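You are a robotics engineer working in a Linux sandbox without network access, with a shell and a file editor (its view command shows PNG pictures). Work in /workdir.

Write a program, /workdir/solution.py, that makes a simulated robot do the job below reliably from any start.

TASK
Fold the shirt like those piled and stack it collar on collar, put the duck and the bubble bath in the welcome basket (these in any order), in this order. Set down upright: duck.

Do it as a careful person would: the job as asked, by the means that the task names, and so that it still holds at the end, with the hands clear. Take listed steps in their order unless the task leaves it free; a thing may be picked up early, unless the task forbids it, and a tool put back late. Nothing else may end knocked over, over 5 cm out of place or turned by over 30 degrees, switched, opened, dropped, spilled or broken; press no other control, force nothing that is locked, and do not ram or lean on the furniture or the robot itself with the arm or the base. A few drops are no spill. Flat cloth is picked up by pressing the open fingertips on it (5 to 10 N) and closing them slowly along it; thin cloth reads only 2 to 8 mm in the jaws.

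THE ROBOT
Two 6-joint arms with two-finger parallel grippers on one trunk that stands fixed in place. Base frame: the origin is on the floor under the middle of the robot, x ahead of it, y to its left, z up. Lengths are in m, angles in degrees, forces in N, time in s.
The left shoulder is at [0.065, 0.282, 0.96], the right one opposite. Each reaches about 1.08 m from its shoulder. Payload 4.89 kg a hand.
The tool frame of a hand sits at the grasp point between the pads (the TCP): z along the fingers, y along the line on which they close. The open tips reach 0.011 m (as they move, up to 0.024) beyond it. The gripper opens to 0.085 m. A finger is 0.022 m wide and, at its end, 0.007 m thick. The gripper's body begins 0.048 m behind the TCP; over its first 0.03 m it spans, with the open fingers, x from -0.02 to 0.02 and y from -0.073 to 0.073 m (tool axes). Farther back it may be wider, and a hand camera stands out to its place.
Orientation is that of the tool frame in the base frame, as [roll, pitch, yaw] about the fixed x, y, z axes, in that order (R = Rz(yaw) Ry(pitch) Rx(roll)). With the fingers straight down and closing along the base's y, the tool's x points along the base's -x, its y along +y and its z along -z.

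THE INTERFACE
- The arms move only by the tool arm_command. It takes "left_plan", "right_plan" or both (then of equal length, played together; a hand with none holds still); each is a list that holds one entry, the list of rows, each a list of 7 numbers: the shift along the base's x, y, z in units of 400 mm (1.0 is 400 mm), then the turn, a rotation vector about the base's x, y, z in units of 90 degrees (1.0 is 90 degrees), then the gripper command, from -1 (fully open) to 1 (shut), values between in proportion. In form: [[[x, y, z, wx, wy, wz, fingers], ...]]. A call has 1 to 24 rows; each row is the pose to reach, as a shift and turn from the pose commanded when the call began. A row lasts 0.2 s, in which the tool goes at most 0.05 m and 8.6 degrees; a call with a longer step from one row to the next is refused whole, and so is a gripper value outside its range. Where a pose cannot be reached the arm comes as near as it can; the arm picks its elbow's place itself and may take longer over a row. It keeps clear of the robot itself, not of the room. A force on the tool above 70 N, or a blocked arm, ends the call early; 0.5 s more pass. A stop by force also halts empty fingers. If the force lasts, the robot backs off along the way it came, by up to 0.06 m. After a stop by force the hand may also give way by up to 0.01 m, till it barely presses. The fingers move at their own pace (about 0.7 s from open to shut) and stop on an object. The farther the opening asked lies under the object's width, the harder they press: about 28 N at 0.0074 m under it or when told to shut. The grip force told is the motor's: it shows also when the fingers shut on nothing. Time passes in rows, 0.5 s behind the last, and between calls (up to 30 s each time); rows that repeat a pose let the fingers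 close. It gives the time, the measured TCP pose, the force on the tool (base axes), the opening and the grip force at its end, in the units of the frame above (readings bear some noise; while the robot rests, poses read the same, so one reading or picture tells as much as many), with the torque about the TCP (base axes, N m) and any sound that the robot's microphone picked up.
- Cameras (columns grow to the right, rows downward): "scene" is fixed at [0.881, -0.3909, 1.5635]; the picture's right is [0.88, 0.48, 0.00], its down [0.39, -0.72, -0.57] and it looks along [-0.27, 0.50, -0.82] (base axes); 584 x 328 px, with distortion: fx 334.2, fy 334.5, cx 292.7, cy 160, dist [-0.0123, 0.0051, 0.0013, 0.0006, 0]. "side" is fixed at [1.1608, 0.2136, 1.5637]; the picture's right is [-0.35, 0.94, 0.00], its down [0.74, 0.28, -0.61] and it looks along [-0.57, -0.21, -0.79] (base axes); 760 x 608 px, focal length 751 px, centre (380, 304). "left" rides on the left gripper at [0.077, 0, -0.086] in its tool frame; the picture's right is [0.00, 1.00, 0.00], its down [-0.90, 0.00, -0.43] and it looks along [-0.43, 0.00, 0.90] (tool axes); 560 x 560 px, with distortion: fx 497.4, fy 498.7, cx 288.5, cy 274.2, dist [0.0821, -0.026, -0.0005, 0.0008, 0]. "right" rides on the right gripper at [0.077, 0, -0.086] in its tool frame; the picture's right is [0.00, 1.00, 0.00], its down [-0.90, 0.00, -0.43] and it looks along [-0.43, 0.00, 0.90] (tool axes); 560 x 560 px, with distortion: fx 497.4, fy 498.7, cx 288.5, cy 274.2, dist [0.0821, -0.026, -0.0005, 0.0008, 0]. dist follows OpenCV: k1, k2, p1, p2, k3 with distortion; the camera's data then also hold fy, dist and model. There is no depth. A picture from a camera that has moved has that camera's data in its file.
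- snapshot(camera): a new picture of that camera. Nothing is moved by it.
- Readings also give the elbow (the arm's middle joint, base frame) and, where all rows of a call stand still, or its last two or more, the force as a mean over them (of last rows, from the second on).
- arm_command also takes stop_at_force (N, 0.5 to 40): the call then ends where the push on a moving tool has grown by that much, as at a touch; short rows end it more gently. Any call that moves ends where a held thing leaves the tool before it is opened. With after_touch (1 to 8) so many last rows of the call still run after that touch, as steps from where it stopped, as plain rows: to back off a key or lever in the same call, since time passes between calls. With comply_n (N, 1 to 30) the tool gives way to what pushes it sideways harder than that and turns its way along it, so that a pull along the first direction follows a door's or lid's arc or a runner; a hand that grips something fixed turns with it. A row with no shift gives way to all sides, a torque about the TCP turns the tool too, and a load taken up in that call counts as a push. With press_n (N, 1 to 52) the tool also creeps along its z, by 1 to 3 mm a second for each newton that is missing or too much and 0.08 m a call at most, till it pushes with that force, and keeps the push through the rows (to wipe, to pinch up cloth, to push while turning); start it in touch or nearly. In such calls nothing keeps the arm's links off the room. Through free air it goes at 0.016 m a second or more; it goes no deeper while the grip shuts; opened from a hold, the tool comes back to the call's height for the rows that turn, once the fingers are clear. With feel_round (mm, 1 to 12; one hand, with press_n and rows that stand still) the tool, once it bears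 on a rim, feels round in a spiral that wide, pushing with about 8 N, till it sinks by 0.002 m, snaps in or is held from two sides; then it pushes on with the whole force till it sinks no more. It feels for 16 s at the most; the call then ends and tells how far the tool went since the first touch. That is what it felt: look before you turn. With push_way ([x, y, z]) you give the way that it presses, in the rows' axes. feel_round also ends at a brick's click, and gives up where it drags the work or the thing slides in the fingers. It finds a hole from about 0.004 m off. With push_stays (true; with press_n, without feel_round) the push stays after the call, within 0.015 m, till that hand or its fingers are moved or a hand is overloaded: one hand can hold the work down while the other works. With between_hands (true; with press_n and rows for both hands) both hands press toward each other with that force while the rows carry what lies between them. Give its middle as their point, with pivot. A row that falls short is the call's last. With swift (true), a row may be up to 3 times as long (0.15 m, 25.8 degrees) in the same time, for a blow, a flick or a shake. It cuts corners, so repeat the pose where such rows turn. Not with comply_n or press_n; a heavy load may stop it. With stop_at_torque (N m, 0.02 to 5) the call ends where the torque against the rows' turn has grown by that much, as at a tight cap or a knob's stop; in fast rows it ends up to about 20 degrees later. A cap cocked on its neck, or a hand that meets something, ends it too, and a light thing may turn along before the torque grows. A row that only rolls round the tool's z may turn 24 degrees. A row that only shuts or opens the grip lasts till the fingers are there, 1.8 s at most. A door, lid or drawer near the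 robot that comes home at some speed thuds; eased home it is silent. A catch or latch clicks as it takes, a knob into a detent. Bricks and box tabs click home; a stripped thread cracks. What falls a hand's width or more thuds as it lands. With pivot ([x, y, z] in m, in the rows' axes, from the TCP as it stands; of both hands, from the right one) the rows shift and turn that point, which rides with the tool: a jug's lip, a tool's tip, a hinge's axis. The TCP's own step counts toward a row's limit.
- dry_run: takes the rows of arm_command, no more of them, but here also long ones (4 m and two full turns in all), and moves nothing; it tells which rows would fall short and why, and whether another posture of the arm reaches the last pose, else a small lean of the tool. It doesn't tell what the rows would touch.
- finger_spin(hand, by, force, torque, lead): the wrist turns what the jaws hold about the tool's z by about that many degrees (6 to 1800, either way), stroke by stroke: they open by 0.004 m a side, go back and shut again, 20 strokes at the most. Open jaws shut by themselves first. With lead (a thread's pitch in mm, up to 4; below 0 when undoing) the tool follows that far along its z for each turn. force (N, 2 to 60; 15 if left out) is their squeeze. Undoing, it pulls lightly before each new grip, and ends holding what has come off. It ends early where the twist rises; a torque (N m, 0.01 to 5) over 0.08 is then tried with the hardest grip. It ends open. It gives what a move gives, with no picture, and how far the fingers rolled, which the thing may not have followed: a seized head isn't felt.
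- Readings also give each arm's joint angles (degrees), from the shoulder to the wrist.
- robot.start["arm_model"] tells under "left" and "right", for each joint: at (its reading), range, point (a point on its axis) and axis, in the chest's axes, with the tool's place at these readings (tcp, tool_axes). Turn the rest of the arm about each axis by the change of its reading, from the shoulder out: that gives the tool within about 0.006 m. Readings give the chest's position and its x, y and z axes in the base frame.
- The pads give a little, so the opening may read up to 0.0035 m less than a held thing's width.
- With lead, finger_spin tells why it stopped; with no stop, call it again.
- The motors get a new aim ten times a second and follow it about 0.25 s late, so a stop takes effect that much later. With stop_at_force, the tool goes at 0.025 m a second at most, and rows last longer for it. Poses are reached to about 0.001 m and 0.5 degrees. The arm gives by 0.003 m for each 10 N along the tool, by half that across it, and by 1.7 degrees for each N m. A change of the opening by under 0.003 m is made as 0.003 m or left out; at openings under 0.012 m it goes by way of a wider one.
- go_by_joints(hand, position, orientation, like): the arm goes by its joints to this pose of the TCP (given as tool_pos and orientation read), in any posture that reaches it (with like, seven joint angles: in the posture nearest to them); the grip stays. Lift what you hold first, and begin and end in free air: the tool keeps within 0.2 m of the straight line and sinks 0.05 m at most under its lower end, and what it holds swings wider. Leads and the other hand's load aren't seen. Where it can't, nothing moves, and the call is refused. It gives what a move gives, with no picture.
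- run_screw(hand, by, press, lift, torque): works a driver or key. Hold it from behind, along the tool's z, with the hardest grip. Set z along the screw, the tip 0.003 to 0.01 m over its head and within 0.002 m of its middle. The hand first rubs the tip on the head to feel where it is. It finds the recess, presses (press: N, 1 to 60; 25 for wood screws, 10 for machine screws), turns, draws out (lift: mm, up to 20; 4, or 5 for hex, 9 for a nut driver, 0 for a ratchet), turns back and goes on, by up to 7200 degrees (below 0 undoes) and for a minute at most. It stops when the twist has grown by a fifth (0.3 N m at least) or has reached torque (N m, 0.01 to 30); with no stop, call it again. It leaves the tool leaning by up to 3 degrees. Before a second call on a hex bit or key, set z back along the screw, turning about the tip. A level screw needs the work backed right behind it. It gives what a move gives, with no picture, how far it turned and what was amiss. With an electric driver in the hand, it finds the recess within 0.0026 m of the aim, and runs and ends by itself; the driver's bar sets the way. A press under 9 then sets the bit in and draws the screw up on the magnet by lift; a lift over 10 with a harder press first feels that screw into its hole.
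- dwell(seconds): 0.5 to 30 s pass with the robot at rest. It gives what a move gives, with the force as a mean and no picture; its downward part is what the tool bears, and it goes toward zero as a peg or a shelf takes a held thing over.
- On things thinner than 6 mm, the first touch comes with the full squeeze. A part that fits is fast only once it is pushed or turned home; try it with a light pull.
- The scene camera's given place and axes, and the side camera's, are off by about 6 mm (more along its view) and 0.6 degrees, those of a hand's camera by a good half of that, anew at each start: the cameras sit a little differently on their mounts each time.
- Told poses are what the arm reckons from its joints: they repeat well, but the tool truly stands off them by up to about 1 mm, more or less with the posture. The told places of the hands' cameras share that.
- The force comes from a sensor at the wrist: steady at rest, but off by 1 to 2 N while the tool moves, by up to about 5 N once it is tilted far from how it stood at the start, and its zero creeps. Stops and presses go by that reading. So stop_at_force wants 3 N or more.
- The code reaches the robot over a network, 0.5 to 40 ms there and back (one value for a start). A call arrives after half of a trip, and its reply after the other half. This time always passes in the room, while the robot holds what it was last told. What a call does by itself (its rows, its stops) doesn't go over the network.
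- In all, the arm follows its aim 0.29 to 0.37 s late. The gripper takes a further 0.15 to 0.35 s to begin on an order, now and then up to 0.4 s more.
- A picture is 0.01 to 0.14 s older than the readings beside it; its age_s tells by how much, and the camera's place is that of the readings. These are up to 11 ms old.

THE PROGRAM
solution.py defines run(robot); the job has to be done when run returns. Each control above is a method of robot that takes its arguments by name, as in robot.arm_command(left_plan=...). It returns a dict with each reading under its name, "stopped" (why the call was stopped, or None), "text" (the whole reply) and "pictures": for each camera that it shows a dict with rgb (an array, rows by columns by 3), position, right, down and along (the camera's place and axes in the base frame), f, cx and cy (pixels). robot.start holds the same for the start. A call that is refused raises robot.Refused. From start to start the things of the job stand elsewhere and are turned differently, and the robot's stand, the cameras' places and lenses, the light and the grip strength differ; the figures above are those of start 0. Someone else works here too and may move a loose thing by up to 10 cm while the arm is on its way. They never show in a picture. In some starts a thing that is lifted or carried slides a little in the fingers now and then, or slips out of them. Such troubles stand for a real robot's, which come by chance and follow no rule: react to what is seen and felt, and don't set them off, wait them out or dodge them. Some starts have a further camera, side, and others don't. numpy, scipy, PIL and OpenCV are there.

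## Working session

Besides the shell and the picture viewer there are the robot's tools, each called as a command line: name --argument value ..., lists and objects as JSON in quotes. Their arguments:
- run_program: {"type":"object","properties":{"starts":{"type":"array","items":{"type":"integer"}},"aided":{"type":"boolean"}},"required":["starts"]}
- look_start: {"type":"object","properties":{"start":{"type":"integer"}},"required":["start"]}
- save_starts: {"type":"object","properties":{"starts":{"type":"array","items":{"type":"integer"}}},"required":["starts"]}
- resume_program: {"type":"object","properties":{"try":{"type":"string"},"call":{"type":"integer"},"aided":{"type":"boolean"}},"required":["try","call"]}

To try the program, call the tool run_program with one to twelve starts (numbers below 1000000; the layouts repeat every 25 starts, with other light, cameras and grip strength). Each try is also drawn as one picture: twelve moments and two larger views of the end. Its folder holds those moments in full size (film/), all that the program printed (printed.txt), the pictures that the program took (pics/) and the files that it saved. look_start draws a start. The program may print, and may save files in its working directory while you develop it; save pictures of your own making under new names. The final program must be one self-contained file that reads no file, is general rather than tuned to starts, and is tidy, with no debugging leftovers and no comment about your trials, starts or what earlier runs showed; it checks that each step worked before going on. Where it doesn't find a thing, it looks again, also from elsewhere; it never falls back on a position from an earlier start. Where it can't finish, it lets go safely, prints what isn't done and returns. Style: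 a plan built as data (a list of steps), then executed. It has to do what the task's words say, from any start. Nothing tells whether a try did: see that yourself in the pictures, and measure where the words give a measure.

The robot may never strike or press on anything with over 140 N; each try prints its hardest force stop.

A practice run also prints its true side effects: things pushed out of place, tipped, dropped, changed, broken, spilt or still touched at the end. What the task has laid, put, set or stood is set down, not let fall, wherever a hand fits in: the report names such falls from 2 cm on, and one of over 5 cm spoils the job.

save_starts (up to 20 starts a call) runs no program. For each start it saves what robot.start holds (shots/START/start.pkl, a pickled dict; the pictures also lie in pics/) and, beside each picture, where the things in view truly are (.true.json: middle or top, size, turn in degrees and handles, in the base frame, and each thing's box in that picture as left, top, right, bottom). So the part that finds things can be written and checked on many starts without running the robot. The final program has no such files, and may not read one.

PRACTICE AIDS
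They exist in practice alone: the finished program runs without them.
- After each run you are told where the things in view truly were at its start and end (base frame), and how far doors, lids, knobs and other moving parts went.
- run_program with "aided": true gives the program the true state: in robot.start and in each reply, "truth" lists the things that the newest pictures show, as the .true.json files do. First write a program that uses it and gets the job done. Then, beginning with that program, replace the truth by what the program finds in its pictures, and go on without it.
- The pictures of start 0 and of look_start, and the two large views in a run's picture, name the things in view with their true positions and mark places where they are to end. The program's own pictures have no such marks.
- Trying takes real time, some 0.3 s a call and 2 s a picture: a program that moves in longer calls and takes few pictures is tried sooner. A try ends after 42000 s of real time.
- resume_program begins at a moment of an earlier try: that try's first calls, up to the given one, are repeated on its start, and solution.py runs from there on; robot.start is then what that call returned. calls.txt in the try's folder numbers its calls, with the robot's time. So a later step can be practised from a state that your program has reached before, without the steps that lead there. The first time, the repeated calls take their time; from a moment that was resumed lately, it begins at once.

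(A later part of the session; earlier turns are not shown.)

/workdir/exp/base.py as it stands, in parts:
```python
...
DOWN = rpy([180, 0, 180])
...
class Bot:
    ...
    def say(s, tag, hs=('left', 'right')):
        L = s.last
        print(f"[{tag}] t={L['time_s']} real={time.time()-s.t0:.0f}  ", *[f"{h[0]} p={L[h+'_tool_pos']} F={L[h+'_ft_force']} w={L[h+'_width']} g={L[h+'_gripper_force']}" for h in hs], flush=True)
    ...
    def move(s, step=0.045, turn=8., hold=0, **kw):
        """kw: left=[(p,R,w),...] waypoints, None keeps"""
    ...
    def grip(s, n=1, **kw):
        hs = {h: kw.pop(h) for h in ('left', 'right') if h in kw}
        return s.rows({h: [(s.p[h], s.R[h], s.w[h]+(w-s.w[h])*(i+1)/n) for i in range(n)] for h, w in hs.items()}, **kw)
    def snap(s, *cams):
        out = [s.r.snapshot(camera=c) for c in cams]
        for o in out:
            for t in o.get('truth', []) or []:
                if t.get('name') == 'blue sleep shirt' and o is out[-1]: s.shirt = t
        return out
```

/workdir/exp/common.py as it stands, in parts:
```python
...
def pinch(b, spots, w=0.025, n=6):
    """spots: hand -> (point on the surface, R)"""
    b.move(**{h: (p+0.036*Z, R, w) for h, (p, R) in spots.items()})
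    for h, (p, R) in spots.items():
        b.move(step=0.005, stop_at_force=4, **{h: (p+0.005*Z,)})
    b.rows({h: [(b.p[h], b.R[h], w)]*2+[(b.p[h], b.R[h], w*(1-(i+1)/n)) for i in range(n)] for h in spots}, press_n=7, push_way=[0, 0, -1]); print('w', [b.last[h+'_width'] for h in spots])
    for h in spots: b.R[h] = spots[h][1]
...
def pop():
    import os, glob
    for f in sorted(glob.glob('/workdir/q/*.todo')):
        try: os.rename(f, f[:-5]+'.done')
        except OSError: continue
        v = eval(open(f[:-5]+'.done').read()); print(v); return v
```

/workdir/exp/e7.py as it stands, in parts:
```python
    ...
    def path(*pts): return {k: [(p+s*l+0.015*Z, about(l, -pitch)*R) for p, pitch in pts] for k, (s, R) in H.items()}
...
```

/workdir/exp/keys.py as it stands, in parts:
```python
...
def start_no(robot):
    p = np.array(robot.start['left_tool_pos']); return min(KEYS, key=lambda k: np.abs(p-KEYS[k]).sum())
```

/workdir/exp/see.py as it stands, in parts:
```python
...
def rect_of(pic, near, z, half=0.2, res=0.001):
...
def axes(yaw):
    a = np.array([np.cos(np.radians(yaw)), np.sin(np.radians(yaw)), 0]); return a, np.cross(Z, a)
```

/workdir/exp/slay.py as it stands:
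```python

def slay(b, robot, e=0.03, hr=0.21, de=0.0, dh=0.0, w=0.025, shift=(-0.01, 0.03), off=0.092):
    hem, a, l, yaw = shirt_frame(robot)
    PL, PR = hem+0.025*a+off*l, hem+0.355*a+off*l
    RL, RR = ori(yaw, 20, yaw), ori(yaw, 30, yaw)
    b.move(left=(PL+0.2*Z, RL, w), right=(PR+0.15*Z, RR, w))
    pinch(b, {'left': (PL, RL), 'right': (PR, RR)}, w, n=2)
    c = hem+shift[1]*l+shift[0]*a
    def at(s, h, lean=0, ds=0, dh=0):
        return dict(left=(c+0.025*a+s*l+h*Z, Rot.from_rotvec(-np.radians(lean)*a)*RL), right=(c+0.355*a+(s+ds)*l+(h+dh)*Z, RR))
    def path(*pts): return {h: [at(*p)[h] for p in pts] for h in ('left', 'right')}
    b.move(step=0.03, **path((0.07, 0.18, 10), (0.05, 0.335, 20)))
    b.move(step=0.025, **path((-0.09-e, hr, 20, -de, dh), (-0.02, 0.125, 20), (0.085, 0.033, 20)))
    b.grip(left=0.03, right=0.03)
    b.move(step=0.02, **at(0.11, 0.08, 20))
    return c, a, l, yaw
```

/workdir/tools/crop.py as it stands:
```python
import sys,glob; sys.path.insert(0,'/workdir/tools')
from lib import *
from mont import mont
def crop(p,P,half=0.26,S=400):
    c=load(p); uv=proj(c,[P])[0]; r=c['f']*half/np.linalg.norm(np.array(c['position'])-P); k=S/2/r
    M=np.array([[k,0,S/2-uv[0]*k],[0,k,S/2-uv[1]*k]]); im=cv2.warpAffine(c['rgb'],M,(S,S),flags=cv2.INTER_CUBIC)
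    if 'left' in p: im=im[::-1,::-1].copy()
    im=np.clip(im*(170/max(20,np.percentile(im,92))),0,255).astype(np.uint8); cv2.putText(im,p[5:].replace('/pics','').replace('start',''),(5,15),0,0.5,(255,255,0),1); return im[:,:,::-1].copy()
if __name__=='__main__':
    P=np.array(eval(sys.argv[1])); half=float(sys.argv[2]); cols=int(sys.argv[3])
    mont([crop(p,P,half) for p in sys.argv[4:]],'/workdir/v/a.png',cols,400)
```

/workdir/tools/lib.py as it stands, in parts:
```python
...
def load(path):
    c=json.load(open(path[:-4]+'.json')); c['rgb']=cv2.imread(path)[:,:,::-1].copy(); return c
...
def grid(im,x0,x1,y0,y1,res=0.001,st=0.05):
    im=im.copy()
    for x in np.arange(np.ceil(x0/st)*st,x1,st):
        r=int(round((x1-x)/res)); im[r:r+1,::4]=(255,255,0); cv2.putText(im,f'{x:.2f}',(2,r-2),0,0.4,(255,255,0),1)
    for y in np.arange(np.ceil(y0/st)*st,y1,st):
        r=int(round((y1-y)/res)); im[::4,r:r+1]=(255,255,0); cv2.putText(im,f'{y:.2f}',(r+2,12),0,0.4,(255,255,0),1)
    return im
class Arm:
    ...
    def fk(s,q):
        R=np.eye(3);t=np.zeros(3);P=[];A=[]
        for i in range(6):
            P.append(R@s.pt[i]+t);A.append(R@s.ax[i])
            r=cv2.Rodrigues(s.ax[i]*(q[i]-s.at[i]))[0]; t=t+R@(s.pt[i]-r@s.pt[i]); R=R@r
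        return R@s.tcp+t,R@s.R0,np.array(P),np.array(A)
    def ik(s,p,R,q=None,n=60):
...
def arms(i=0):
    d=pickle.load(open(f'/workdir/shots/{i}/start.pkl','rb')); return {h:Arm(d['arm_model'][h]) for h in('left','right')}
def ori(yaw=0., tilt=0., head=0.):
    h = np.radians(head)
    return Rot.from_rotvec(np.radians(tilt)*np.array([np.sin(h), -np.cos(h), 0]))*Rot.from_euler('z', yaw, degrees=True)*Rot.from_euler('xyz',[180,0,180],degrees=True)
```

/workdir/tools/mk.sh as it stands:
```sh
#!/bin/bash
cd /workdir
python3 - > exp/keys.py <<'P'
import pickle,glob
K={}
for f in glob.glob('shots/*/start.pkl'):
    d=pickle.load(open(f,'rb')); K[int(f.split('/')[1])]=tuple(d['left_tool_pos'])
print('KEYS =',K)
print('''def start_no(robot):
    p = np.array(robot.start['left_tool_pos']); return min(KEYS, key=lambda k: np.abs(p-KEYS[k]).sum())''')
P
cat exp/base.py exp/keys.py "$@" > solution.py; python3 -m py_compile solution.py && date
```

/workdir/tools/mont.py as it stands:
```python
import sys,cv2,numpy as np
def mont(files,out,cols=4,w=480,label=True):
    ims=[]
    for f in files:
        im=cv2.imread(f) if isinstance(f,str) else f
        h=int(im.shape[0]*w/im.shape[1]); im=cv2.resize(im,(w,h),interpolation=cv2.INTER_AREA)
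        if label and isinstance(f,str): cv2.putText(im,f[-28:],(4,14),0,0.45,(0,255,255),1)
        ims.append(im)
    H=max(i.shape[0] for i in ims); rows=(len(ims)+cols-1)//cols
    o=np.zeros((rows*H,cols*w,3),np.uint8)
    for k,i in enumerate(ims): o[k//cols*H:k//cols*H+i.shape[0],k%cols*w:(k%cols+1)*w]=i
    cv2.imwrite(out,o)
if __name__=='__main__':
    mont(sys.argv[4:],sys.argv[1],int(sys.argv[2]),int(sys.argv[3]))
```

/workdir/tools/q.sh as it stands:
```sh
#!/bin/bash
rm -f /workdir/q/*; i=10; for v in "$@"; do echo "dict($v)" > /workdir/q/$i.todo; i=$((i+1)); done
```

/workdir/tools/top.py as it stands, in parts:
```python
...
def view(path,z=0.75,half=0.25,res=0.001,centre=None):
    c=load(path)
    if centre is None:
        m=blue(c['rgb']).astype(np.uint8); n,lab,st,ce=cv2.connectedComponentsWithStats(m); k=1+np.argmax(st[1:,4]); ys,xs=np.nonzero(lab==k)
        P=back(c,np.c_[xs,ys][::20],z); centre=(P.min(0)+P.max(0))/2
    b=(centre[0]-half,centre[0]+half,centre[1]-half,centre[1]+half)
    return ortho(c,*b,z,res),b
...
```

View /workdir/v/a.png

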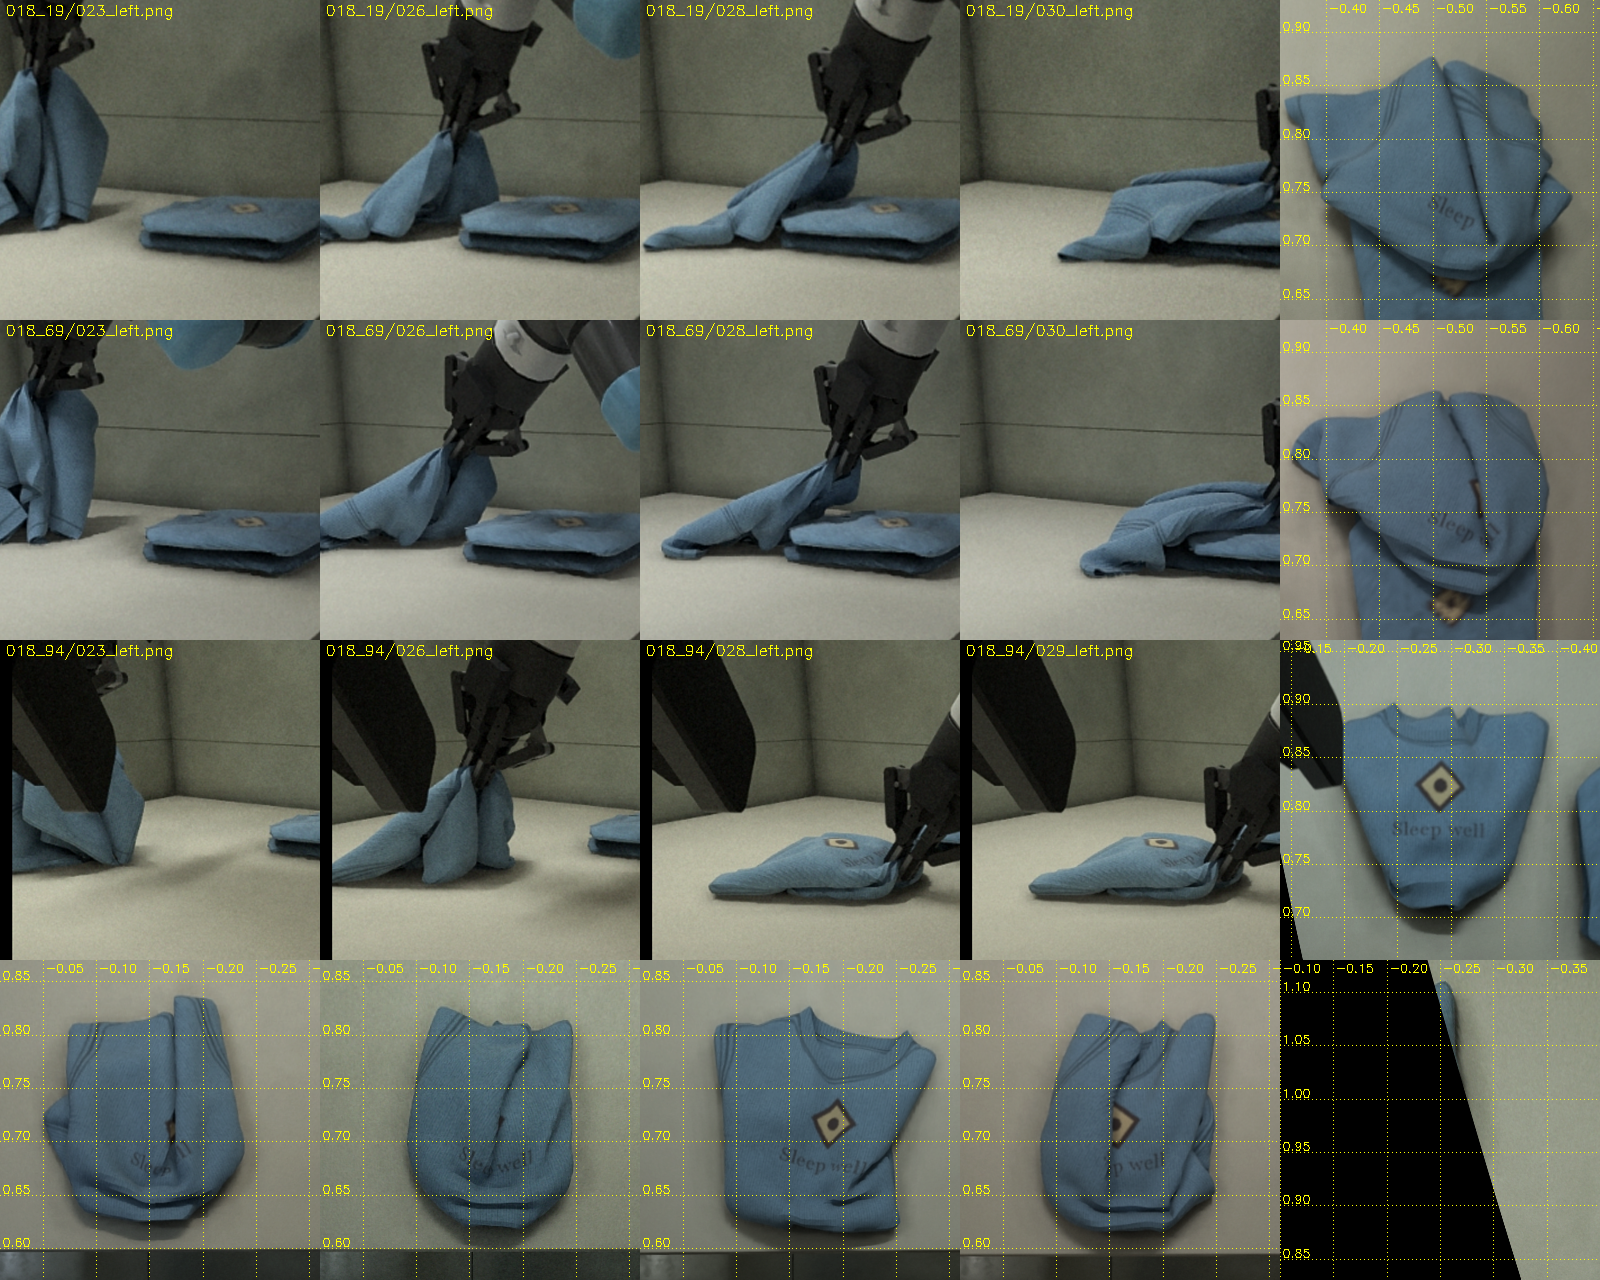

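```bash
cd /workdir && python3 tools/mont.py v/a.png 3 520 runs/012_start194/pics/015_right.png runs/012_start194/pics/023_side.png runs/012_start194/pics/026_side.png runs/012_start194/pics/033_right.png runs/012_start19/pics/036_right.png runs/012_start194/film/11_55s.png
```

```text
(no output)
```

View /workdir/v/a.png

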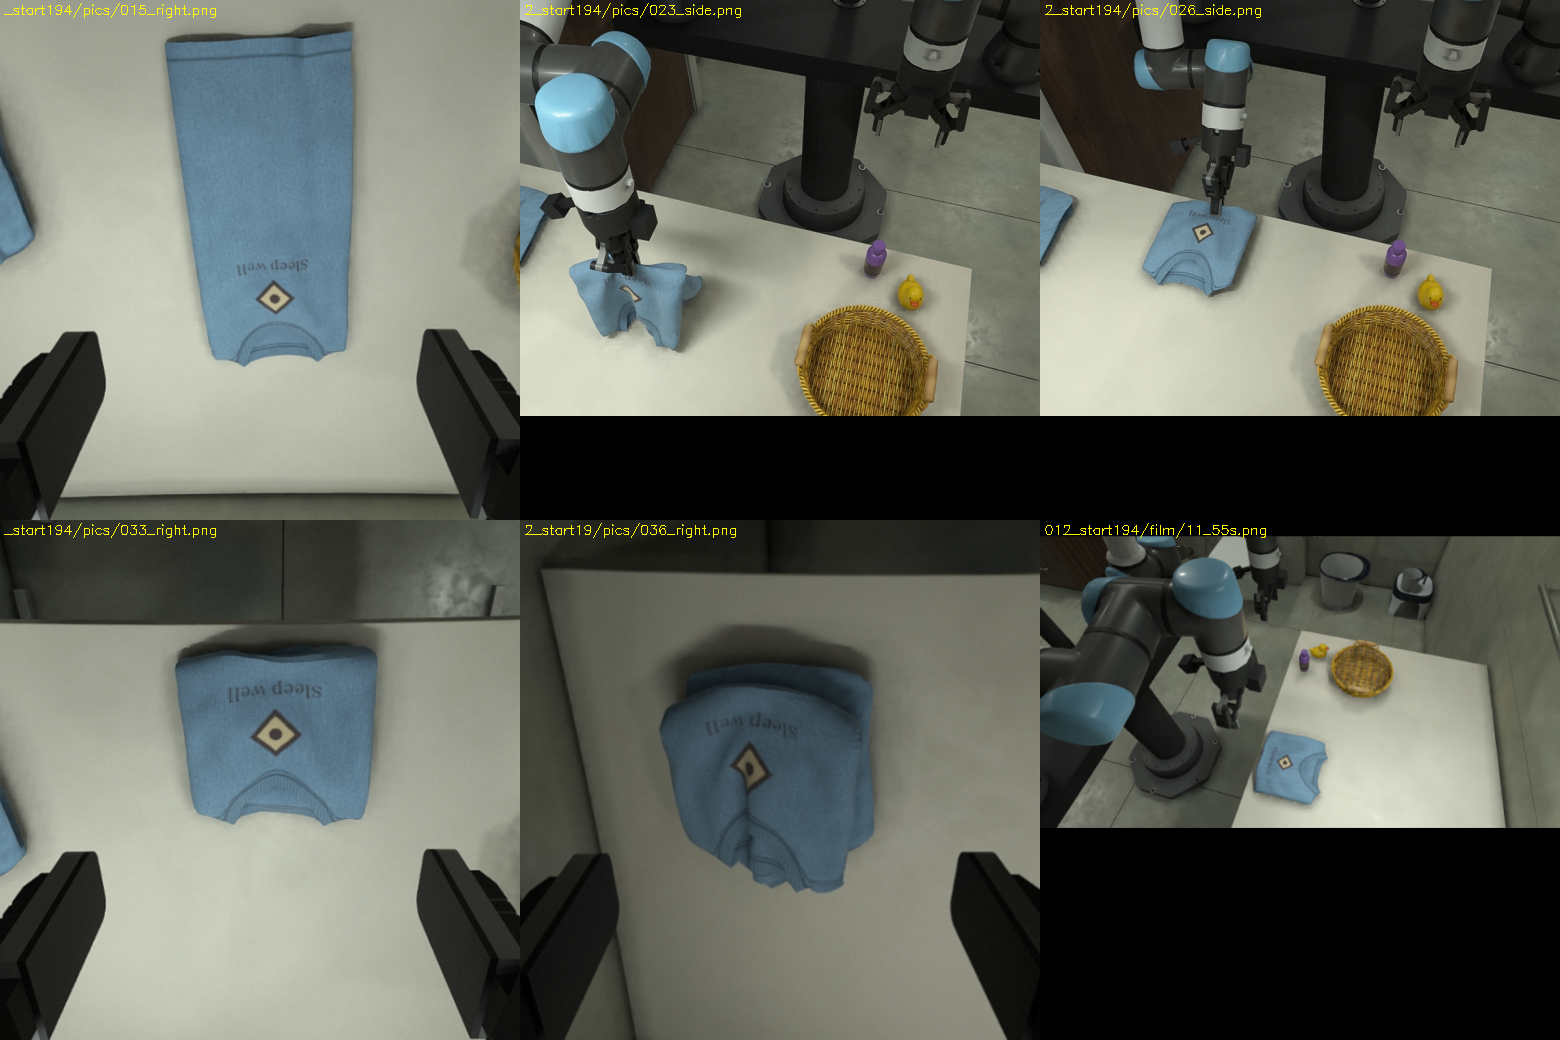

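```bash
cd /workdir && cat > /tmp/r.py <<'E'
import sys; sys.path.insert(0,'/workdir/tools')
from lib import *
A=arms(19); d=pickle.load(open('/workdir/shots/19/start.pkl','rb'))
for h in A: print(h,np.round(np.degrees(A[h].rng)).tolist(),np.round(np.degrees(A[h].at)).tolist()); print(np.round(A[h].pt,3).tolist(),np.round(A[h].tcp,3))
def maxR(arm,base,head,z,R):
    lo,hi=0.8,1.25; u=np.array([np.cos(np.radians(head)),np.sin(np.radians(head))])
    q,_=arm.ik(np.r_[base+0.75*u,z],R,n=150)
    for _ in range(8):
        m=(lo+hi)/2; q2,e=arm.ik(np.r_[base+m*u,z],R,q,n=100)
        if e<1e-3: lo=m;q=q2
        else: hi=m
    return lo
for tilt in (20,30,45,60,75):
  for z in (0.76,0.97):
    print('left tilt',tilt,z,[round(maxR(A['left'],np.array([0.06,0.42]),-44,z,ori(hd+180,tilt,hd)),3) for hd in (-90,-75,-60,-45,-30)])
for tilt in (30,40,50,60):
  print('right fwd tilt',tilt,[[round(0.06+maxR(A['right'],np.array([0.06,y0]),0,z,ori(180,tilt,0)),3) for z in (0.76,0.96,1.08)] for y0 in (-0.05,-0.12,-0.28)])
E
python3 /tmp/r.py
cat > exp/e12.py <<'E'

def piles(b, tag):
    b.move(right=([0.66, -0.40, 1.07], ori(0, 15, -90), 0.085))
    T = [t for t in b.snap('right')[0]['truth'] if t['name'].startswith('folded')]
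    T.sort(key=lambda t: -t['centre'][2]); print(tag, [(t['centre'], t['yaw'], t['tilt']) for t in T]); return T
def run(robot):
    b = Bot(robot); V = pop()
    T = piles(b, 'start'); print(T[0]['size']); P = np.array(T[0]['centre']); P[2] = TZ
    def slide(Q, z, lean, d, n):
        R = ori(2+90, lean, 2-90)
        b.move(right=(Q+(z+0.07)*Z, R, 0.085)); b.move(right=(Q+(z+0.025)*Z,)); b.move(step=0.005, stop_at_force=3, right=(Q+(z-0.005)*Z,)); b.say('touch', ['right'])
        b.move(step=0.01, right=(b.p['right']+d, R), press_n=n, push_way=[0, 0, -1]); b.say('slid', ['right'])
        b.move(right=(b.p['right']+0.08*Z,))
    slide(P, 0.04, 25, np.array([0, 0.04, 0]), V['n'])
    T = piles(b, 'top slid')
    top, bot = [np.r_[t['centre'][:2], TZ] for t in T]
    if top[1]-bot[1] > 0.025:
        slide(bot+[0, -0.085, 0], 0.02, 32, np.array([-0.04, 0.05, 0]), 4)
        piles(b, 'bottom slid')
    else:
        slide(top, 0.04, 25, np.array([-0.06, 0.04, 0]), V['n'])
        piles(b, 'again')
E
tools/mk.sh exp/common.py exp/see.py exp/e12.py; tools/q.sh "n=8"
```

```text
left [[-170.0, 170.0], [-95.0, 112.0], [2.0, 164.0], [-66.0, 273.0], [-170.0, 170.0], [-175.0, 175.0]] [-4.0, 4.0, 94.0, 98.0, 90.0, -4.0]
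[[0.06, 0.42, 0.96], [0.07, 0.282, 0.96], [0.087, 0.415, 1.384], [0.474, 0.444, 1.33], [0.484, 0.318, 1.33], [0.583, 0.325, 1.23]] [0.584 0.326 1.088]
right [[-170.0, 170.0], [-95.0, 112.0], [2.0, 164.0], [-66.0, 273.0], [-170.0, 170.0], [-175.0, 175.0]] [12.0, 21.0, 82.0, 102.0, 90.0, 12.0]
[[0.06, -0.42, 0.96], [0.032, -0.285, 0.96], [0.204, -0.382, 1.358], [0.579, -0.303, 1.275], [0.553, -0.179, 1.275], [0.651, -0.158, 1.176]] [ 0.651 -0.158  1.033]
left tilt 20 0.76 [0.979, 0.992, 1.0, 1.002, 0.8]
left tilt 20 0.97 [0.949, 0.965, 0.974, 0.978, 0.8]
left tilt 30 0.76 [1.002, 1.02, 1.03, 1.034, 0.8]
left tilt 30 0.97 [0.979, 1.0, 1.013, 1.016, 0.8]
left tilt 45 0.76 [1.023, 1.046, 1.058, 1.062, 0.8]
left tilt 45 0.97 [1.014, 1.041, 1.057, 1.062, 0.8]
left tilt 60 0.76 [1.027, 1.05, 1.065, 1.071, 0.8]
left tilt 60 0.97 [1.036, 1.062, 1.079, 1.085, 0.8]
left tilt 75 0.76 [0.997, 1.023, 1.044, 0.8, 0.8]
left tilt 75 0.97 [1.027, 1.055, 1.078, 0.8, 0.8]
right fwd tilt 30 [[1.015, 0.999, 0.962], [1.043, 1.027, 0.992], [0.86, 0.86, 0.86]]
right fwd tilt 40 [[1.036, 1.031, 1.001], [1.064, 1.059, 1.029], [0.86, 0.86, 0.86]]
right fwd tilt 50 [[1.048, 1.053, 1.031], [1.076, 1.081, 1.059], [0.86, 0.86, 0.86]]
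right fwd tilt 60 [[1.048, 1.066, 1.05], [1.076, 1.094, 1.078], [0.86, 0.86, 0.86]]
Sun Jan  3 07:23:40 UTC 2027
```

resume_program --try "runs/012_start194" --call 11 --aided true

```text
start 194: the program ran to its end; ended at 54 s after 16 calls; force stops 0; side effects: shirt pile was pushed out of place; picture: runs/019_start194/film.png
truly, at the start (base frame, m): blue sleep shirt middle [0.845, -0.185, 0.742], its own corners (two of the hem, then the upper outer ends) [[0.635, -0.041, 0.742], [0.645, -0.342, 0.743], [0.954, -0.411, 0.743], [0.938, 0.049, 0.743]], the middle of its top edge [1.025, -0.179, 0.742], 100% lying open; duck middle [0.694, 0.272, 0.767], turned 102.0 degrees; welcome basket top [0.85, 0.215, 0.747], turned 0.0 degrees; bubble bath middle [0.656, 0.198, 0.786], turned 6.0 degrees
truly, at the end (base frame, m): blue sleep shirt middle [0.835, -0.156, 0.747], its own corners (two of the hem, then the upper outer ends) [[0.633, -0.13, 0.742], [0.637, -0.2, 0.741], [0.926, -0.136, 0.741], [0.93, -0.183, 0.746]], the middle of its top edge [1.012, -0.146, 0.742], 58% lying open; duck middle [0.694, 0.272, 0.767], turned 102.0 degrees; welcome basket top [0.85, 0.215, 0.747], turned 0.0 degrees; bubble bath middle [0.656, 0.198, 0.786], turned 6.0 degrees; folded blue sleep shirt middle [0.718, -0.441, 0.77], turned -89.0 degrees; folded blue sleep shirt middle [0.726, -0.45, 0.75], turned -92.0 degrees; welcome basket middle [0.85, 0.215, 0.775], turned 0.0 degrees
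{'n': 8}
start [([0.768, -0.507, 0.77], -88.0, 0), ([0.775, -0.513, 0.75], -91.0, 0)]
[0.18, 0.199, 0.02]
[touch] t=36.9 real=5   r p=[0.7683, -0.5071, 0.7947] F=[0.1, 0.1, 0.1] w=0.0851 g=0.0
[slid] t=38.3 real=8   r p=[0.7683, -0.4669, 0.7912] F=[0.2, -2.6, 3.6] w=0.0851 g=0.1
top slid [([0.768, -0.476, 0.77], -90.0, 0), ([0.775, -0.484, 0.75], -92.0, 0)]
[touch] t=48.0 real=15   r p=[0.768, -0.4761, 0.7943] F=[0.1, -0.2, 0.6] w=0.0851 g=0.0
[slid] t=50.2 real=19   r p=[0.7092, -0.4365, 0.79] F=[2.5, -1.3, 4.3] w=0.0858 g=1.1
again [([0.718, -0.441, 0.77], -89.0, 0), ([0.726, -0.45, 0.75], -92.0, 0)]
```

```bash
cd /workdir && cat > exp/pile.py <<'E'

def piles(b, tag, at):
    b.move(right=([at[0]-0.03, max(at[1]+0.1, b.wall+0.215), 1.08], ori(0, 15, -90), 0.085))
    T = [t for t in b.snap('right')[0]['truth'] if t['name'].startswith('folded')]
    T.sort(key=lambda t: -t['centre'][2]); print(tag, [(t['centre'][:2], t['yaw']+90) for t in T])
    return np.r_[T[0]['centre'][:2], TZ], T[0]['yaw']+90
def slide(b, P, py, Q, qy, z, n=6):
    R, R2 = ori(py+90, 25, py-90), ori(qy+90, 25, qy-90)
    b.move(right=(P+(z+0.09)*Z, R, 0.085)); b.move(right=(P+(z+0.035)*Z,)); b.move(step=0.005, stop_at_force=3, right=(P+(z-0.015)*Z,))
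    h = (b.p['right'][2]-TZ)*Z
    b.move(step=0.02, turn=4, right=[(P+h, R)]*4+[(Q+h, R2)], press_n=n, push_way=[0, 0, -1])
    b.move(right=(b.p['right']+0.08*Z,))
def lay(b, M, yaw, S, sy, g=0.062, w=0.05, pitch=35, a0=0.12, h0=0.17, st=0.025, ll=45, lr=10, end=-0.088, ze=0.025, pull=0.002, up=0.265):
    def pose(O, y, x, z, p=0, e=0):
        a, l = axes(y)
        return {'left': (O+x*a+(g+e)*l+z*Z, about(l, -p)*ori(y+90, ll, y-90)), 'right': (O+x*a-(g+e)*l+z*Z, about(l, -p)*ori(y+90, lr, y+90))}
    def path(*ps): return {k: [p[k] for p in ps] for k in ('left', 'right')}
    p = pose(M, yaw, 0, 0.13)
    b.move(left=(p['left'][0]+[-0.08, 0.08, 0.05], p['left'][1], w), right=p['right']+(w,)); b.move(left=p['left'])
    pinch(b, pose(M, yaw, 0, 0.005), w, n=2)
    b.move(step=st, **path(pose(M, yaw, 0, 0.12, 0, pull), pose(M, yaw, 0, up, 0, pull), pose(S, sy, a0, up, 0, pull))); b.snap('side')
    r = a0-0.02-end
    arc = [pose(S, sy, a0-0.02-r*np.sin(t), 0.04+ze+(h0-ze)*np.cos(t), pitch*t/(np.pi/2), pull) for t in np.radians([0, 22, 45, 68, 90])]
    b.move(step=st, **path(*arc[:3])); b.snap('side')
    b.move(step=st, **path(*arc[3:])); b.snap('side')
    b.grip(left=0.035, right=0.035)
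    b.move(step=0.03, **path(pose(S, sy, end-0.06*np.sin(np.radians(pitch))-0.015, 0.04+ze+0.06*np.cos(np.radians(pitch)), pitch, 0.02), pose(S, sy, end-0.06, 0.2, pitch, 0.06)))
    b.move(left=([0.5, 0.1, 1.0], ori(90, 20, -90), 0.085))
E
cat > exp/e13.py <<'E'

def run(robot):
    b = Bot(robot); no = start_no(robot); b.wall = -0.66
    V = {19: dict(), 44: dict(pitch=65), 69: dict(w=0.035), 94: dict(g=0.07), 119: dict(h0=0.15), 144: dict(st=0.045), 169: dict(m=0.18, h0=0.16),
         194: dict(hr=0.215, dh=0.015), 219: dict(w=0.07, h0=0.16), 244: dict(g=0.052)}[no]
    m = V.pop('m', 0.19)
    c, a, l, yaw = slay(b, robot, hr=V.pop('hr', 0.21), dh=V.pop('dh', 0.005))
    b.move(left=([0.55, 0.15, 1.0], DOWN, 0.085), right=([0.70, c[1], 1.15], ori(0, 0), 0.085))
    C, yaw, size = rect_of(b.snap('right')[0]['pictures']['right'], c+0.2*a, 0.748, half=0.24)
    M = C+(m-size[0]/2)*axes(yaw)[0]
    P, py = piles(b, 'home', [0.768, -0.507])
    slide(b, P, py, np.array([0.68, -0.39, TZ]), 25, 0.04)
    S, sy = piles(b, 'station', [0.68, -0.39])
    lay(b, M, yaw, S, sy, **V)
    S, sy = piles(b, 'laid', S)
    slide(b, S, sy, P, py, 0.06)
    piles(b, 'back', P)
E
tools/mk.sh exp/common.py exp/see.py exp/slay.py exp/pile.py exp/e13.py
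cat > /tmp/r.py <<'E'
import sys; sys.path.insert(0,'/workdir/tools')
from lib import *
A=arms(19); Z=np.array([0,0,1.])
def about(axis, deg): return Rot.from_rotvec(np.radians(deg)*np.asarray(axis, float))
def ax(yaw):
    a = np.array([np.cos(np.radians(yaw)), np.sin(np.radians(yaw)), 0]); return a, np.cross(Z, a)
def pose(O, y, x, z, p=0, e=0,g=0.062):
    a, l = ax(y)
    return {'left': (O+x*a+(g+e)*l+z*Z, about(l, -p)*ori(y+90, 45, y-90)), 'right': (O+x*a-(g+e)*l+z*Z, about(l, -p)*ori(y+90, 10, y+90))}
M=np.array([0.825,-0.16,0.74]); S=np.array([0.68,-0.39,0.74]); q={h:None for h in A}
for p in [pose(M,3,0,0.13),pose(M,3,0,0.02),pose(M,3,0,0.265),pose(S,25,0.12,0.265),pose(S,25,0.1,0.21),pose(S,25,-0.03,0.17,18),pose(S,25,-0.088,0.065,35),pose(S,25,-0.088,0.065,65),pose(S,25,-0.16,0.09,65,0.02),pose(S,25,-0.15,0.2,65,0.06)]:
    o=[]
    for h in A:
        q[h],e=A[h].ik(*p[h],q[h],n=200); P=A[h].fk(q[h])[2]; o+=[round(e,4),np.round(np.degrees(q[h])).astype(int).tolist(),np.round(P[3],2).tolist()]
    print(*o)
E
python3 /tmp/r.py
```

```text
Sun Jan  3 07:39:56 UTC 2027
0.0001 [15, 60, 55, 132, 48, 115] [0.75, 0.22, 1.01] 0.0 [2, 47, 65, 111, 80, -91] [0.73, -0.39, 1.11]
0.0 [15, 68, 55, 141, 48, 115] [0.75, 0.22, 0.9] 0.0 [2, 54, 68, 122, 80, -91] [0.73, -0.39, 1.0]
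0.0 [15, 53, 48, 118, 48, 115] [0.75, 0.22, 1.15] 0.0 [2, 42, 53, 95, 80, -91] [0.73, -0.39, 1.24]
0.0001 [32, 58, 42, 140, 67, 155] [0.69, 0.02, 1.11] 0.0001 [-11, 40, 55, 89, 82, -126] [0.71, -0.54, 1.25]
0.0001 [33, 60, 48, 148, 68, 156] [0.68, 0.01, 1.06] 0.0001 [-12, 38, 66, 98, 82, -127] [0.69, -0.55, 1.2]
0.0 [45, 57, 63, 167, 88, 153] [0.55, -0.08, 1.0] 0.0 [-24, 20, 106, 130, 70, -140] [0.49, -0.6, 1.13]
0.0 [52, 68, 63, 184, 104, 145] [0.48, -0.13, 0.87] 0.0 [-35, 28, 126, 163, 55, -150] [0.37, -0.63, 0.98]
0.0 [57, 79, 51, 200, 122, 120] [0.45, -0.18, 0.78] 0.0 [-44, 45, 133, 197, 26, -153] [0.29, -0.64, 0.87]
0.0001 [62, 75, 58, 200, 127, 122] [0.38, -0.2, 0.81] 0.016 [-55, 32, 139, 168, 25, -175] [0.23, -0.65, 0.94]
0.0 [61, 59, 72, 200, 126, 121] [0.37, -0.16, 0.92] 0.011 [-55, 15, 131, 145, 25, -175] [0.26, -0.69, 1.04]
```

```bash
cd /workdir && sed -i 's/ori(y+90, 10, y+90)/ori(y+90, 0, y+90)/; s/S,25/S,15/g; s/-0.39,0.74/-0.37,0.74/; s/,65/,55/g' /tmp/r.py && python3 /tmp/r.py && sed -i 's/lr=10/lr=0/' exp/pile.py && sed -i 's/pitch=65/pitch=55/; s/-0.39, TZ\]), 25/-0.372, TZ]), 15/; s/0.68, -0.39\]/0.68, -0.372]/' exp/e13.py && tools/mk.sh exp/common.py exp/see.py exp/slay.py exp/pile.py exp/e13.py
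```

```text
0.0001 [15, 60, 55, 132, 48, 115] [0.75, 0.22, 1.01] 0.0 [5, 48, 62, 110, 90, -88] [0.74, -0.36, 1.11]
0.0 [15, 68, 55, 141, 48, 115] [0.75, 0.22, 0.9] 0.0 [5, 55, 67, 121, 90, -88] [0.74, -0.36, 1.0]
0.0 [15, 53, 48, 118, 48, 115] [0.75, 0.22, 1.15] 0.0 [5, 43, 50, 93, 90, -88] [0.74, -0.36, 1.25]
0.0 [29, 63, 32, 130, 60, 144] [0.73, 0.04, 1.12] 0.0 [-9, 36, 62, 98, 90, -114] [0.69, -0.51, 1.25]
0.0 [30, 62, 42, 139, 60, 145] [0.71, 0.03, 1.06] 0.0 [-9, 35, 72, 107, 90, -114] [0.67, -0.51, 1.19]
0.0 [41, 54, 68, 169, 77, 143] [0.57, -0.02, 1.0] 0.0 [-18, 17, 113, 145, 80, -122] [0.46, -0.55, 1.11]
0.0 [48, 64, 73, 191, 92, 137] [0.49, -0.06, 0.86] 0.0 [-28, 28, 135, 191, 67, -127] [0.34, -0.56, 0.96]
0.0 [51, 70, 69, 204, 104, 123] [0.47, -0.09, 0.81] 0.0 [-34, 44, 140, 226, 52, -124] [0.29, -0.57, 0.88]
0.0001 [56, 64, 79, 207, 108, 125] [0.41, -0.1, 0.84] 0.0 [-47, 36, 150, 220, 44, -137] [0.21, -0.57, 0.91]
0.0 [54, 49, 89, 203, 106, 124] [0.4, -0.05, 0.95] 0.0 [-49, 10, 145, 186, 43, -140] [0.22, -0.6, 1.03]
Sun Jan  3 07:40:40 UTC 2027
```

run_program --starts '[19,44,69,94,119,144]' --aided true

```text
start 19: the program ran to its end; ended at 94 s after 44 calls; force stops 0; side effects: none; picture: runs/020_start19/film.png
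truly, at the start (base frame, m): blue sleep shirt middle [0.845, -0.185, 0.742], its own corners (two of the hem, then the upper outer ends) [[0.635, -0.041, 0.742], [0.645, -0.342, 0.743], [0.954, -0.411, 0.743], [0.938, 0.049, 0.743]], the middle of its top edge [1.025, -0.179, 0.742], 100% lying open; duck middle [0.694, 0.272, 0.767], turned 102.0 degrees; welcome basket top [0.85, 0.215, 0.747], turned 0.0 degrees; bubble bath middle [0.656, 0.198, 0.786], turned 6.0 degrees; welcome basket middle [0.85, 0.215, 0.775], turned 0.0 degrees
truly, at the end (base frame, m): blue sleep shirt middle [0.741, -0.496, 0.793], its own corners (two of the hem, then the upper outer ends) [[0.809, -0.413, 0.783], [0.821, -0.518, 0.791], [0.772, -0.477, 0.785], [0.795, -0.495, 0.794]], the middle of its top edge [0.843, -0.487, 0.782], 30% lying open; duck middle [0.694, 0.272, 0.767], turned 102.0 degrees; welcome basket top [0.85, 0.215, 0.747], turned 0.0 degrees; bubble bath middle [0.656, 0.198, 0.786], turned 6.0 degrees; folded blue sleep shirt middle [0.762, -0.492, 0.77], turned -80.0 degrees; folded blue sleep shirt middle [0.77, -0.495, 0.75], turned -83.0 degrees; welcome basket middle [0.85, 0.215, 0.775], turned 0.0 degrees
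w [0.0035, 0.0045]
rect [ 0.83  -0.154] 3.5 [0.393 0.174] fill 0.94
home [([0.768, -0.507], 2.0), ([0.775, -0.513], -1.0)]
station [([0.688, -0.385], 9.0), ([0.696, -0.388], 6.0)]
w [0.0077, 0.0067]
STOPPED 74.3 row 7 (right hand): the arm was blocked; the commanded pose is now th
laid [([0.692, -0.385], 9.0), ([0.7, -0.388], 6.0)]
back [([0.762, -0.492], 10.0), ([0.77, -0.495], 7.0)]

start 44: the program ran to its end; ended at 93 s after 44 calls; force stops 0; side effects: none; picture: runs/020_start44/film.png
truly, at the start (base frame, m): blue sleep shirt middle [0.845, -0.185, 0.742], its own corners (two of the hem, then the upper outer ends) [[0.635, -0.041, 0.742], [0.645, -0.342, 0.743], [0.954, -0.411, 0.743], [0.938, 0.049, 0.743]], the middle of its top edge [1.025, -0.179, 0.742], 100% lying open; duck middle [0.694, 0.272, 0.767], turned 102.0 degrees; welcome basket top [0.85, 0.215, 0.747], turned 0.0 degrees; bubble bath middle [0.656, 0.198, 0.786], turned 6.0 degrees; welcome basket middle [0.85, 0.215, 0.775], turned 0.0 degrees
truly, at the end (base frame, m): blue sleep shirt middle [0.762, -0.491, 0.792], its own corners (two of the hem, then the upper outer ends) [[0.831, -0.398, 0.759], [0.856, -0.525, 0.785], [0.799, -0.469, 0.786], [0.822, -0.475, 0.787]], the middle of its top edge [0.865, -0.499, 0.781], 30% lying open; duck middle [0.694, 0.272, 0.767], turned 102.0 degrees; welcome basket top [0.85, 0.215, 0.747], turned 0.0 degrees; bubble bath middle [0.656, 0.198, 0.786], turned 6.0 degrees; folded blue sleep shirt middle [0.764, -0.5, 0.77], turned -87.0 degrees; folded blue sleep shirt middle [0.771, -0.506, 0.75], turned -90.0 degrees; welcome basket middle [0.85, 0.215, 0.775], turned 0.0 degrees
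w [0.0036, 0.0039]
rect [ 0.826 -0.156] 4.0 [0.39  0.171] fill 0.94
home [([0.768, -0.507], 2.0), ([0.775, -0.513], -1.0)]
station [([0.683, -0.373], 13.0), ([0.69, -0.375], 10.0)]
w [0.0073, 0.0073]
STOPPED 72.2 row 3 (right hand): the arm was blocked; the commanded pose is now th
laid [([0.673, -0.373], 13.0), ([0.68, -0.375], 11.0)]
back [([0.764, -0.5], 3.0), ([0.771, -0.506], 0.0)]

start 69: the program ran to its end; ended at 89 s after 44 calls; force stops 0; side effects: none; picture: runs/020_start69/film.png
truly, at the start (base frame, m): blue sleep shirt middle [0.845, -0.185, 0.742], its own corners (two of the hem, then the upper outer ends) [[0.635, -0.041, 0.742], [0.645, -0.342, 0.743], [0.954, -0.411, 0.743], [0.938, 0.049, 0.743]], the middle of its top edge [1.025, -0.179, 0.742], 100% lying open; duck middle [0.694, 0.272, 0.767], turned 102.0 degrees; welcome basket top [0.85, 0.215, 0.747], turned 0.0 degrees; bubble bath middle [0.656, 0.198, 0.786], turned 6.0 degrees; welcome basket middle [0.85, 0.215, 0.775], turned 0.0 degrees
truly, at the end (base frame, m): blue sleep shirt middle [0.763, -0.497, 0.793], its own corners (two of the hem, then the upper outer ends) [[0.858, -0.428, 0.791], [0.865, -0.56, 0.789], [0.795, -0.465, 0.794], [0.81, -0.494, 0.788]], the middle of its top edge [0.859, -0.496, 0.787], 30% lying open; duck middle [0.694, 0.272, 0.767], turned 102.0 degrees; welcome basket top [0.85, 0.215, 0.747], turned 0.0 degrees; bubble bath middle [0.656, 0.198, 0.786], turned 6.0 degrees; folded blue sleep shirt middle [0.761, -0.496, 0.77], turned -88.0 degrees; folded blue sleep shirt middle [0.77, -0.504, 0.75], turned -90.0 degrees; welcome basket middle [0.85, 0.215, 0.775], turned 0.0 degrees
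w [0.0024, 0.0041]
rect [ 0.832 -0.153] 3.0 [0.388 0.17 ] fill 0.94
home [([0.768, -0.507], 2.0), ([0.775, -0.513], -1.0)]
station [([0.687, -0.384], 8.0), ([0.695, -0.388], 6.0)]
w [0.006, 0.0065]
SHORT left [-0.001  0.009 -0.003]
STOPPED 69.2 row 7 (right hand): the arm was blocked; the commanded pose is now th
laid [([0.682, -0.382], 9.0), ([0.691, -0.386], 6.0)]
back [([0.761, -0.496], 2.0), ([0.77, -0.504], 0.0)]

start 94: the program ran to its end; ended at 99 s after 44 calls; force stops 0; side effects: none; picture: runs/020_start94/film.png
truly, at the start (base frame, m): blue sleep shirt middle [0.845, -0.185, 0.742], its own corners (two of the hem, then the upper outer ends) [[0.635, -0.041, 0.742], [0.645, -0.342, 0.743], [0.954, -0.411, 0.743], [0.938, 0.049, 0.743]], the middle of its top edge [1.025, -0.179, 0.742], 100% lying open; duck middle [0.694, 0.272, 0.767], turned 102.0 degrees; welcome basket top [0.85, 0.215, 0.747], turned 0.0 degrees; bubble bath middle [0.656, 0.198, 0.786], turned 6.0 degrees; welcome basket middle [0.85, 0.215, 0.775], turned 0.0 degrees
truly, at the end (base frame, m): blue sleep shirt middle [0.759, -0.498, 0.793], its own corners (two of the hem, then the upper outer ends) [[0.84, -0.434, 0.792], [0.846, -0.527, 0.791], [0.801, -0.468, 0.787], [0.811, -0.504, 0.79]], the middle of its top edge [0.861, -0.502, 0.782], 30% lying open; duck middle [0.694, 0.272, 0.767], turned 102.0 degrees; welcome basket top [0.85, 0.215, 0.747], turned 0.0 degrees; bubble bath middle [0.656, 0.198, 0.786], turned 6.0 degrees; folded blue sleep shirt middle [0.764, -0.5, 0.77], turned -87.0 degrees; folded blue sleep shirt middle [0.771, -0.506, 0.75], turned -90.0 degrees; welcome basket middle [0.85, 0.215, 0.775], turned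 0.0 degrees
w [0.0046, 0.0042]
rect [ 0.824 -0.154] 4.0 [0.388 0.17 ] fill 0.94
home [([0.768, -0.507], 2.0), ([0.775, -0.513], -1.0)]
station [([0.683, -0.374], 13.0), ([0.69, -0.376], 10.0)]
w [0.008, 0.0065]
SHORT left [-0.001  0.001 -0.006]
STOPPED 78.5 row 7 (right hand): the arm was blocked (forearm on something outside
laid [([0.683, -0.375], 13.0), ([0.69, -0.377], 10.0)]
back [([0.764, -0.5], 3.0), ([0.771, -0.506], 0.0)]

start 119: the program ran to its end; ended at 96 s after 44 calls; force stops 0; side effects: none; picture: runs/020_start119/film.png
truly, at the start (base frame, m): blue sleep shirt middle [0.845, -0.185, 0.742], its own corners (two of the hem, then the upper outer ends) [[0.635, -0.041, 0.742], [0.645, -0.342, 0.743], [0.954, -0.411, 0.743], [0.938, 0.049, 0.743]], the middle of its top edge [1.025, -0.179, 0.742], 100% lying open; duck middle [0.694, 0.272, 0.767], turned 102.0 degrees; welcome basket top [0.85, 0.215, 0.747], turned 0.0 degrees; bubble bath middle [0.656, 0.198, 0.786], turned 6.0 degrees; welcome basket middle [0.85, 0.215, 0.775], turned 0.0 degrees
truly, at the end (base frame, m): blue sleep shirt middle [0.758, -0.493, 0.793], its own corners (two of the hem, then the upper outer ends) [[0.853, -0.421, 0.793], [0.849, -0.534, 0.787], [0.79, -0.478, 0.786], [0.811, -0.483, 0.791]], the middle of its top edge [0.85, -0.489, 0.782], 30% lying open; duck middle [0.694, 0.272, 0.767], turned 102.0 degrees; welcome basket top [0.85, 0.215, 0.747], turned 0.0 degrees; bubble bath middle [0.656, 0.198, 0.786], turned 6.0 degrees; folded blue sleep shirt middle [0.765, -0.501, 0.77], turned -87.0 degrees; folded blue sleep shirt middle [0.773, -0.515, 0.75], turned -93.0 degrees; welcome basket middle [0.85, 0.215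, 0.775], turned 0.0 degrees
w [0.0035, 0.0032]
rect [ 0.83  -0.162] 3.0 [0.391 0.179] fill 0.94
home [([0.768, -0.507], 2.0), ([0.775, -0.513], -1.0)]
station [([0.686, -0.38], 9.0), ([0.695, -0.384], 7.0)]
w [0.0077, 0.0072]
STOPPED 76.5 row 7 (right hand): the arm was blocked; the commanded pose is now th
laid [([0.686, -0.374], 12.0), ([0.696, -0.383], 7.0)]
back [([0.765, -0.501], 3.0), ([0.773, -0.515], -3.0)]

start 144: the program ran to its end; ended at 95 s after 44 calls; force stops 0; side effects: none; picture: runs/020_start144/film.png
truly, at the start (base frame, m): blue sleep shirt middle [0.845, -0.185, 0.742], its own corners (two of the hem, then the upper outer ends) [[0.635, -0.041, 0.742], [0.645, -0.342, 0.743], [0.954, -0.411, 0.743], [0.938, 0.049, 0.743]], the middle of its top edge [1.025, -0.179, 0.742], 100% lying open; duck middle [0.694, 0.272, 0.767], turned 102.0 degrees; welcome basket top [0.85, 0.215, 0.747], turned 0.0 degrees; bubble bath middle [0.656, 0.198, 0.786], turned 6.0 degrees; welcome basket middle [0.85, 0.215, 0.775], turned 0.0 degrees
truly, at the end (base frame, m): blue sleep shirt middle [0.758, -0.507, 0.792], its own corners (two of the hem, then the upper outer ends) [[0.844, -0.439, 0.79], [0.845, -0.534, 0.787], [0.793, -0.48, 0.785], [0.814, -0.507, 0.788]], the middle of its top edge [0.856, -0.516, 0.782], 30% lying open; duck middle [0.694, 0.272, 0.767], turned 102.0 degrees; welcome basket top [0.85, 0.215, 0.747], turned 0.0 degrees; bubble bath middle [0.656, 0.198, 0.786], turned 6.0 degrees; folded blue sleep shirt middle [0.762, -0.499, 0.77], turned -88.0 degrees; folded blue sleep shirt middle [0.769, -0.505, 0.75], turned -90.0 degrees; welcome basket middle [0.85, 0.215, 0.775], turned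 0.0 degrees
w [0.0048, 0.0039]
rect [ 0.831 -0.147] 3.0 [0.397 0.174] fill 0.94
home [([0.768, -0.507], 2.0), ([0.775, -0.513], -1.0)]
station [([0.683, -0.376], 11.0), ([0.691, -0.378], 8.0)]
w [0.0081, 0.0073]
STOPPED 75.4 row 7 (right hand): the arm was blocked (forearm on something outside
laid [([0.682, -0.374], 11.0), ([0.689, -0.377], 9.0)]
back [([0.762, -0.499], 2.0), ([0.769, -0.505], 0.0)]
```

```bash
cd /workdir; cat > tools/last.py <<'E'
import sys,glob; sys.path.insert(0,'/workdir/tools')
from lib import *
from mont import mont
from crop import crop
from top import view
# last.py "[(k,x,y),...]" runs...: top views from the k-th last right picture of each run
ims=[]; S=400; spec=eval(sys.argv[1]); cols=int(sys.argv[2])
for r in sys.argv[3:]:
    for s in spec:
        cam=s[3] if len(s)>3 else 'right'
        f=sorted(glob.glob(r+f'/pics/*{cam}.png'))
        if len(f)<s[0]: ims.append(np.zeros((S,S,3),np.uint8)); continue
        p=f[-s[0]]
        if cam!='right': ims.append(crop(p,np.array([s[1],s[2],0.86]),0.2,S)); continue
        im,b=view(p,0.79,0.15,0.3/S,s[1:3]); im=np.clip(im*(160/np.percentile(im,90)),0,255).astype(np.uint8); im=grid(im,*b,0.3/S)[:S,:S,::-1].copy()
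        cv2.putText(im,r[5:].replace('start',''),(40,S-8),0,0.6,(255,255,255),2); ims.append(im)
mont(ims,'/workdir/v/a.png',cols,S)
E
python3 tools/last.py "[(2,0.685,-0.375),(1,0.765,-0.5)]" 4 runs/020_*
```

```text
(no output)
```

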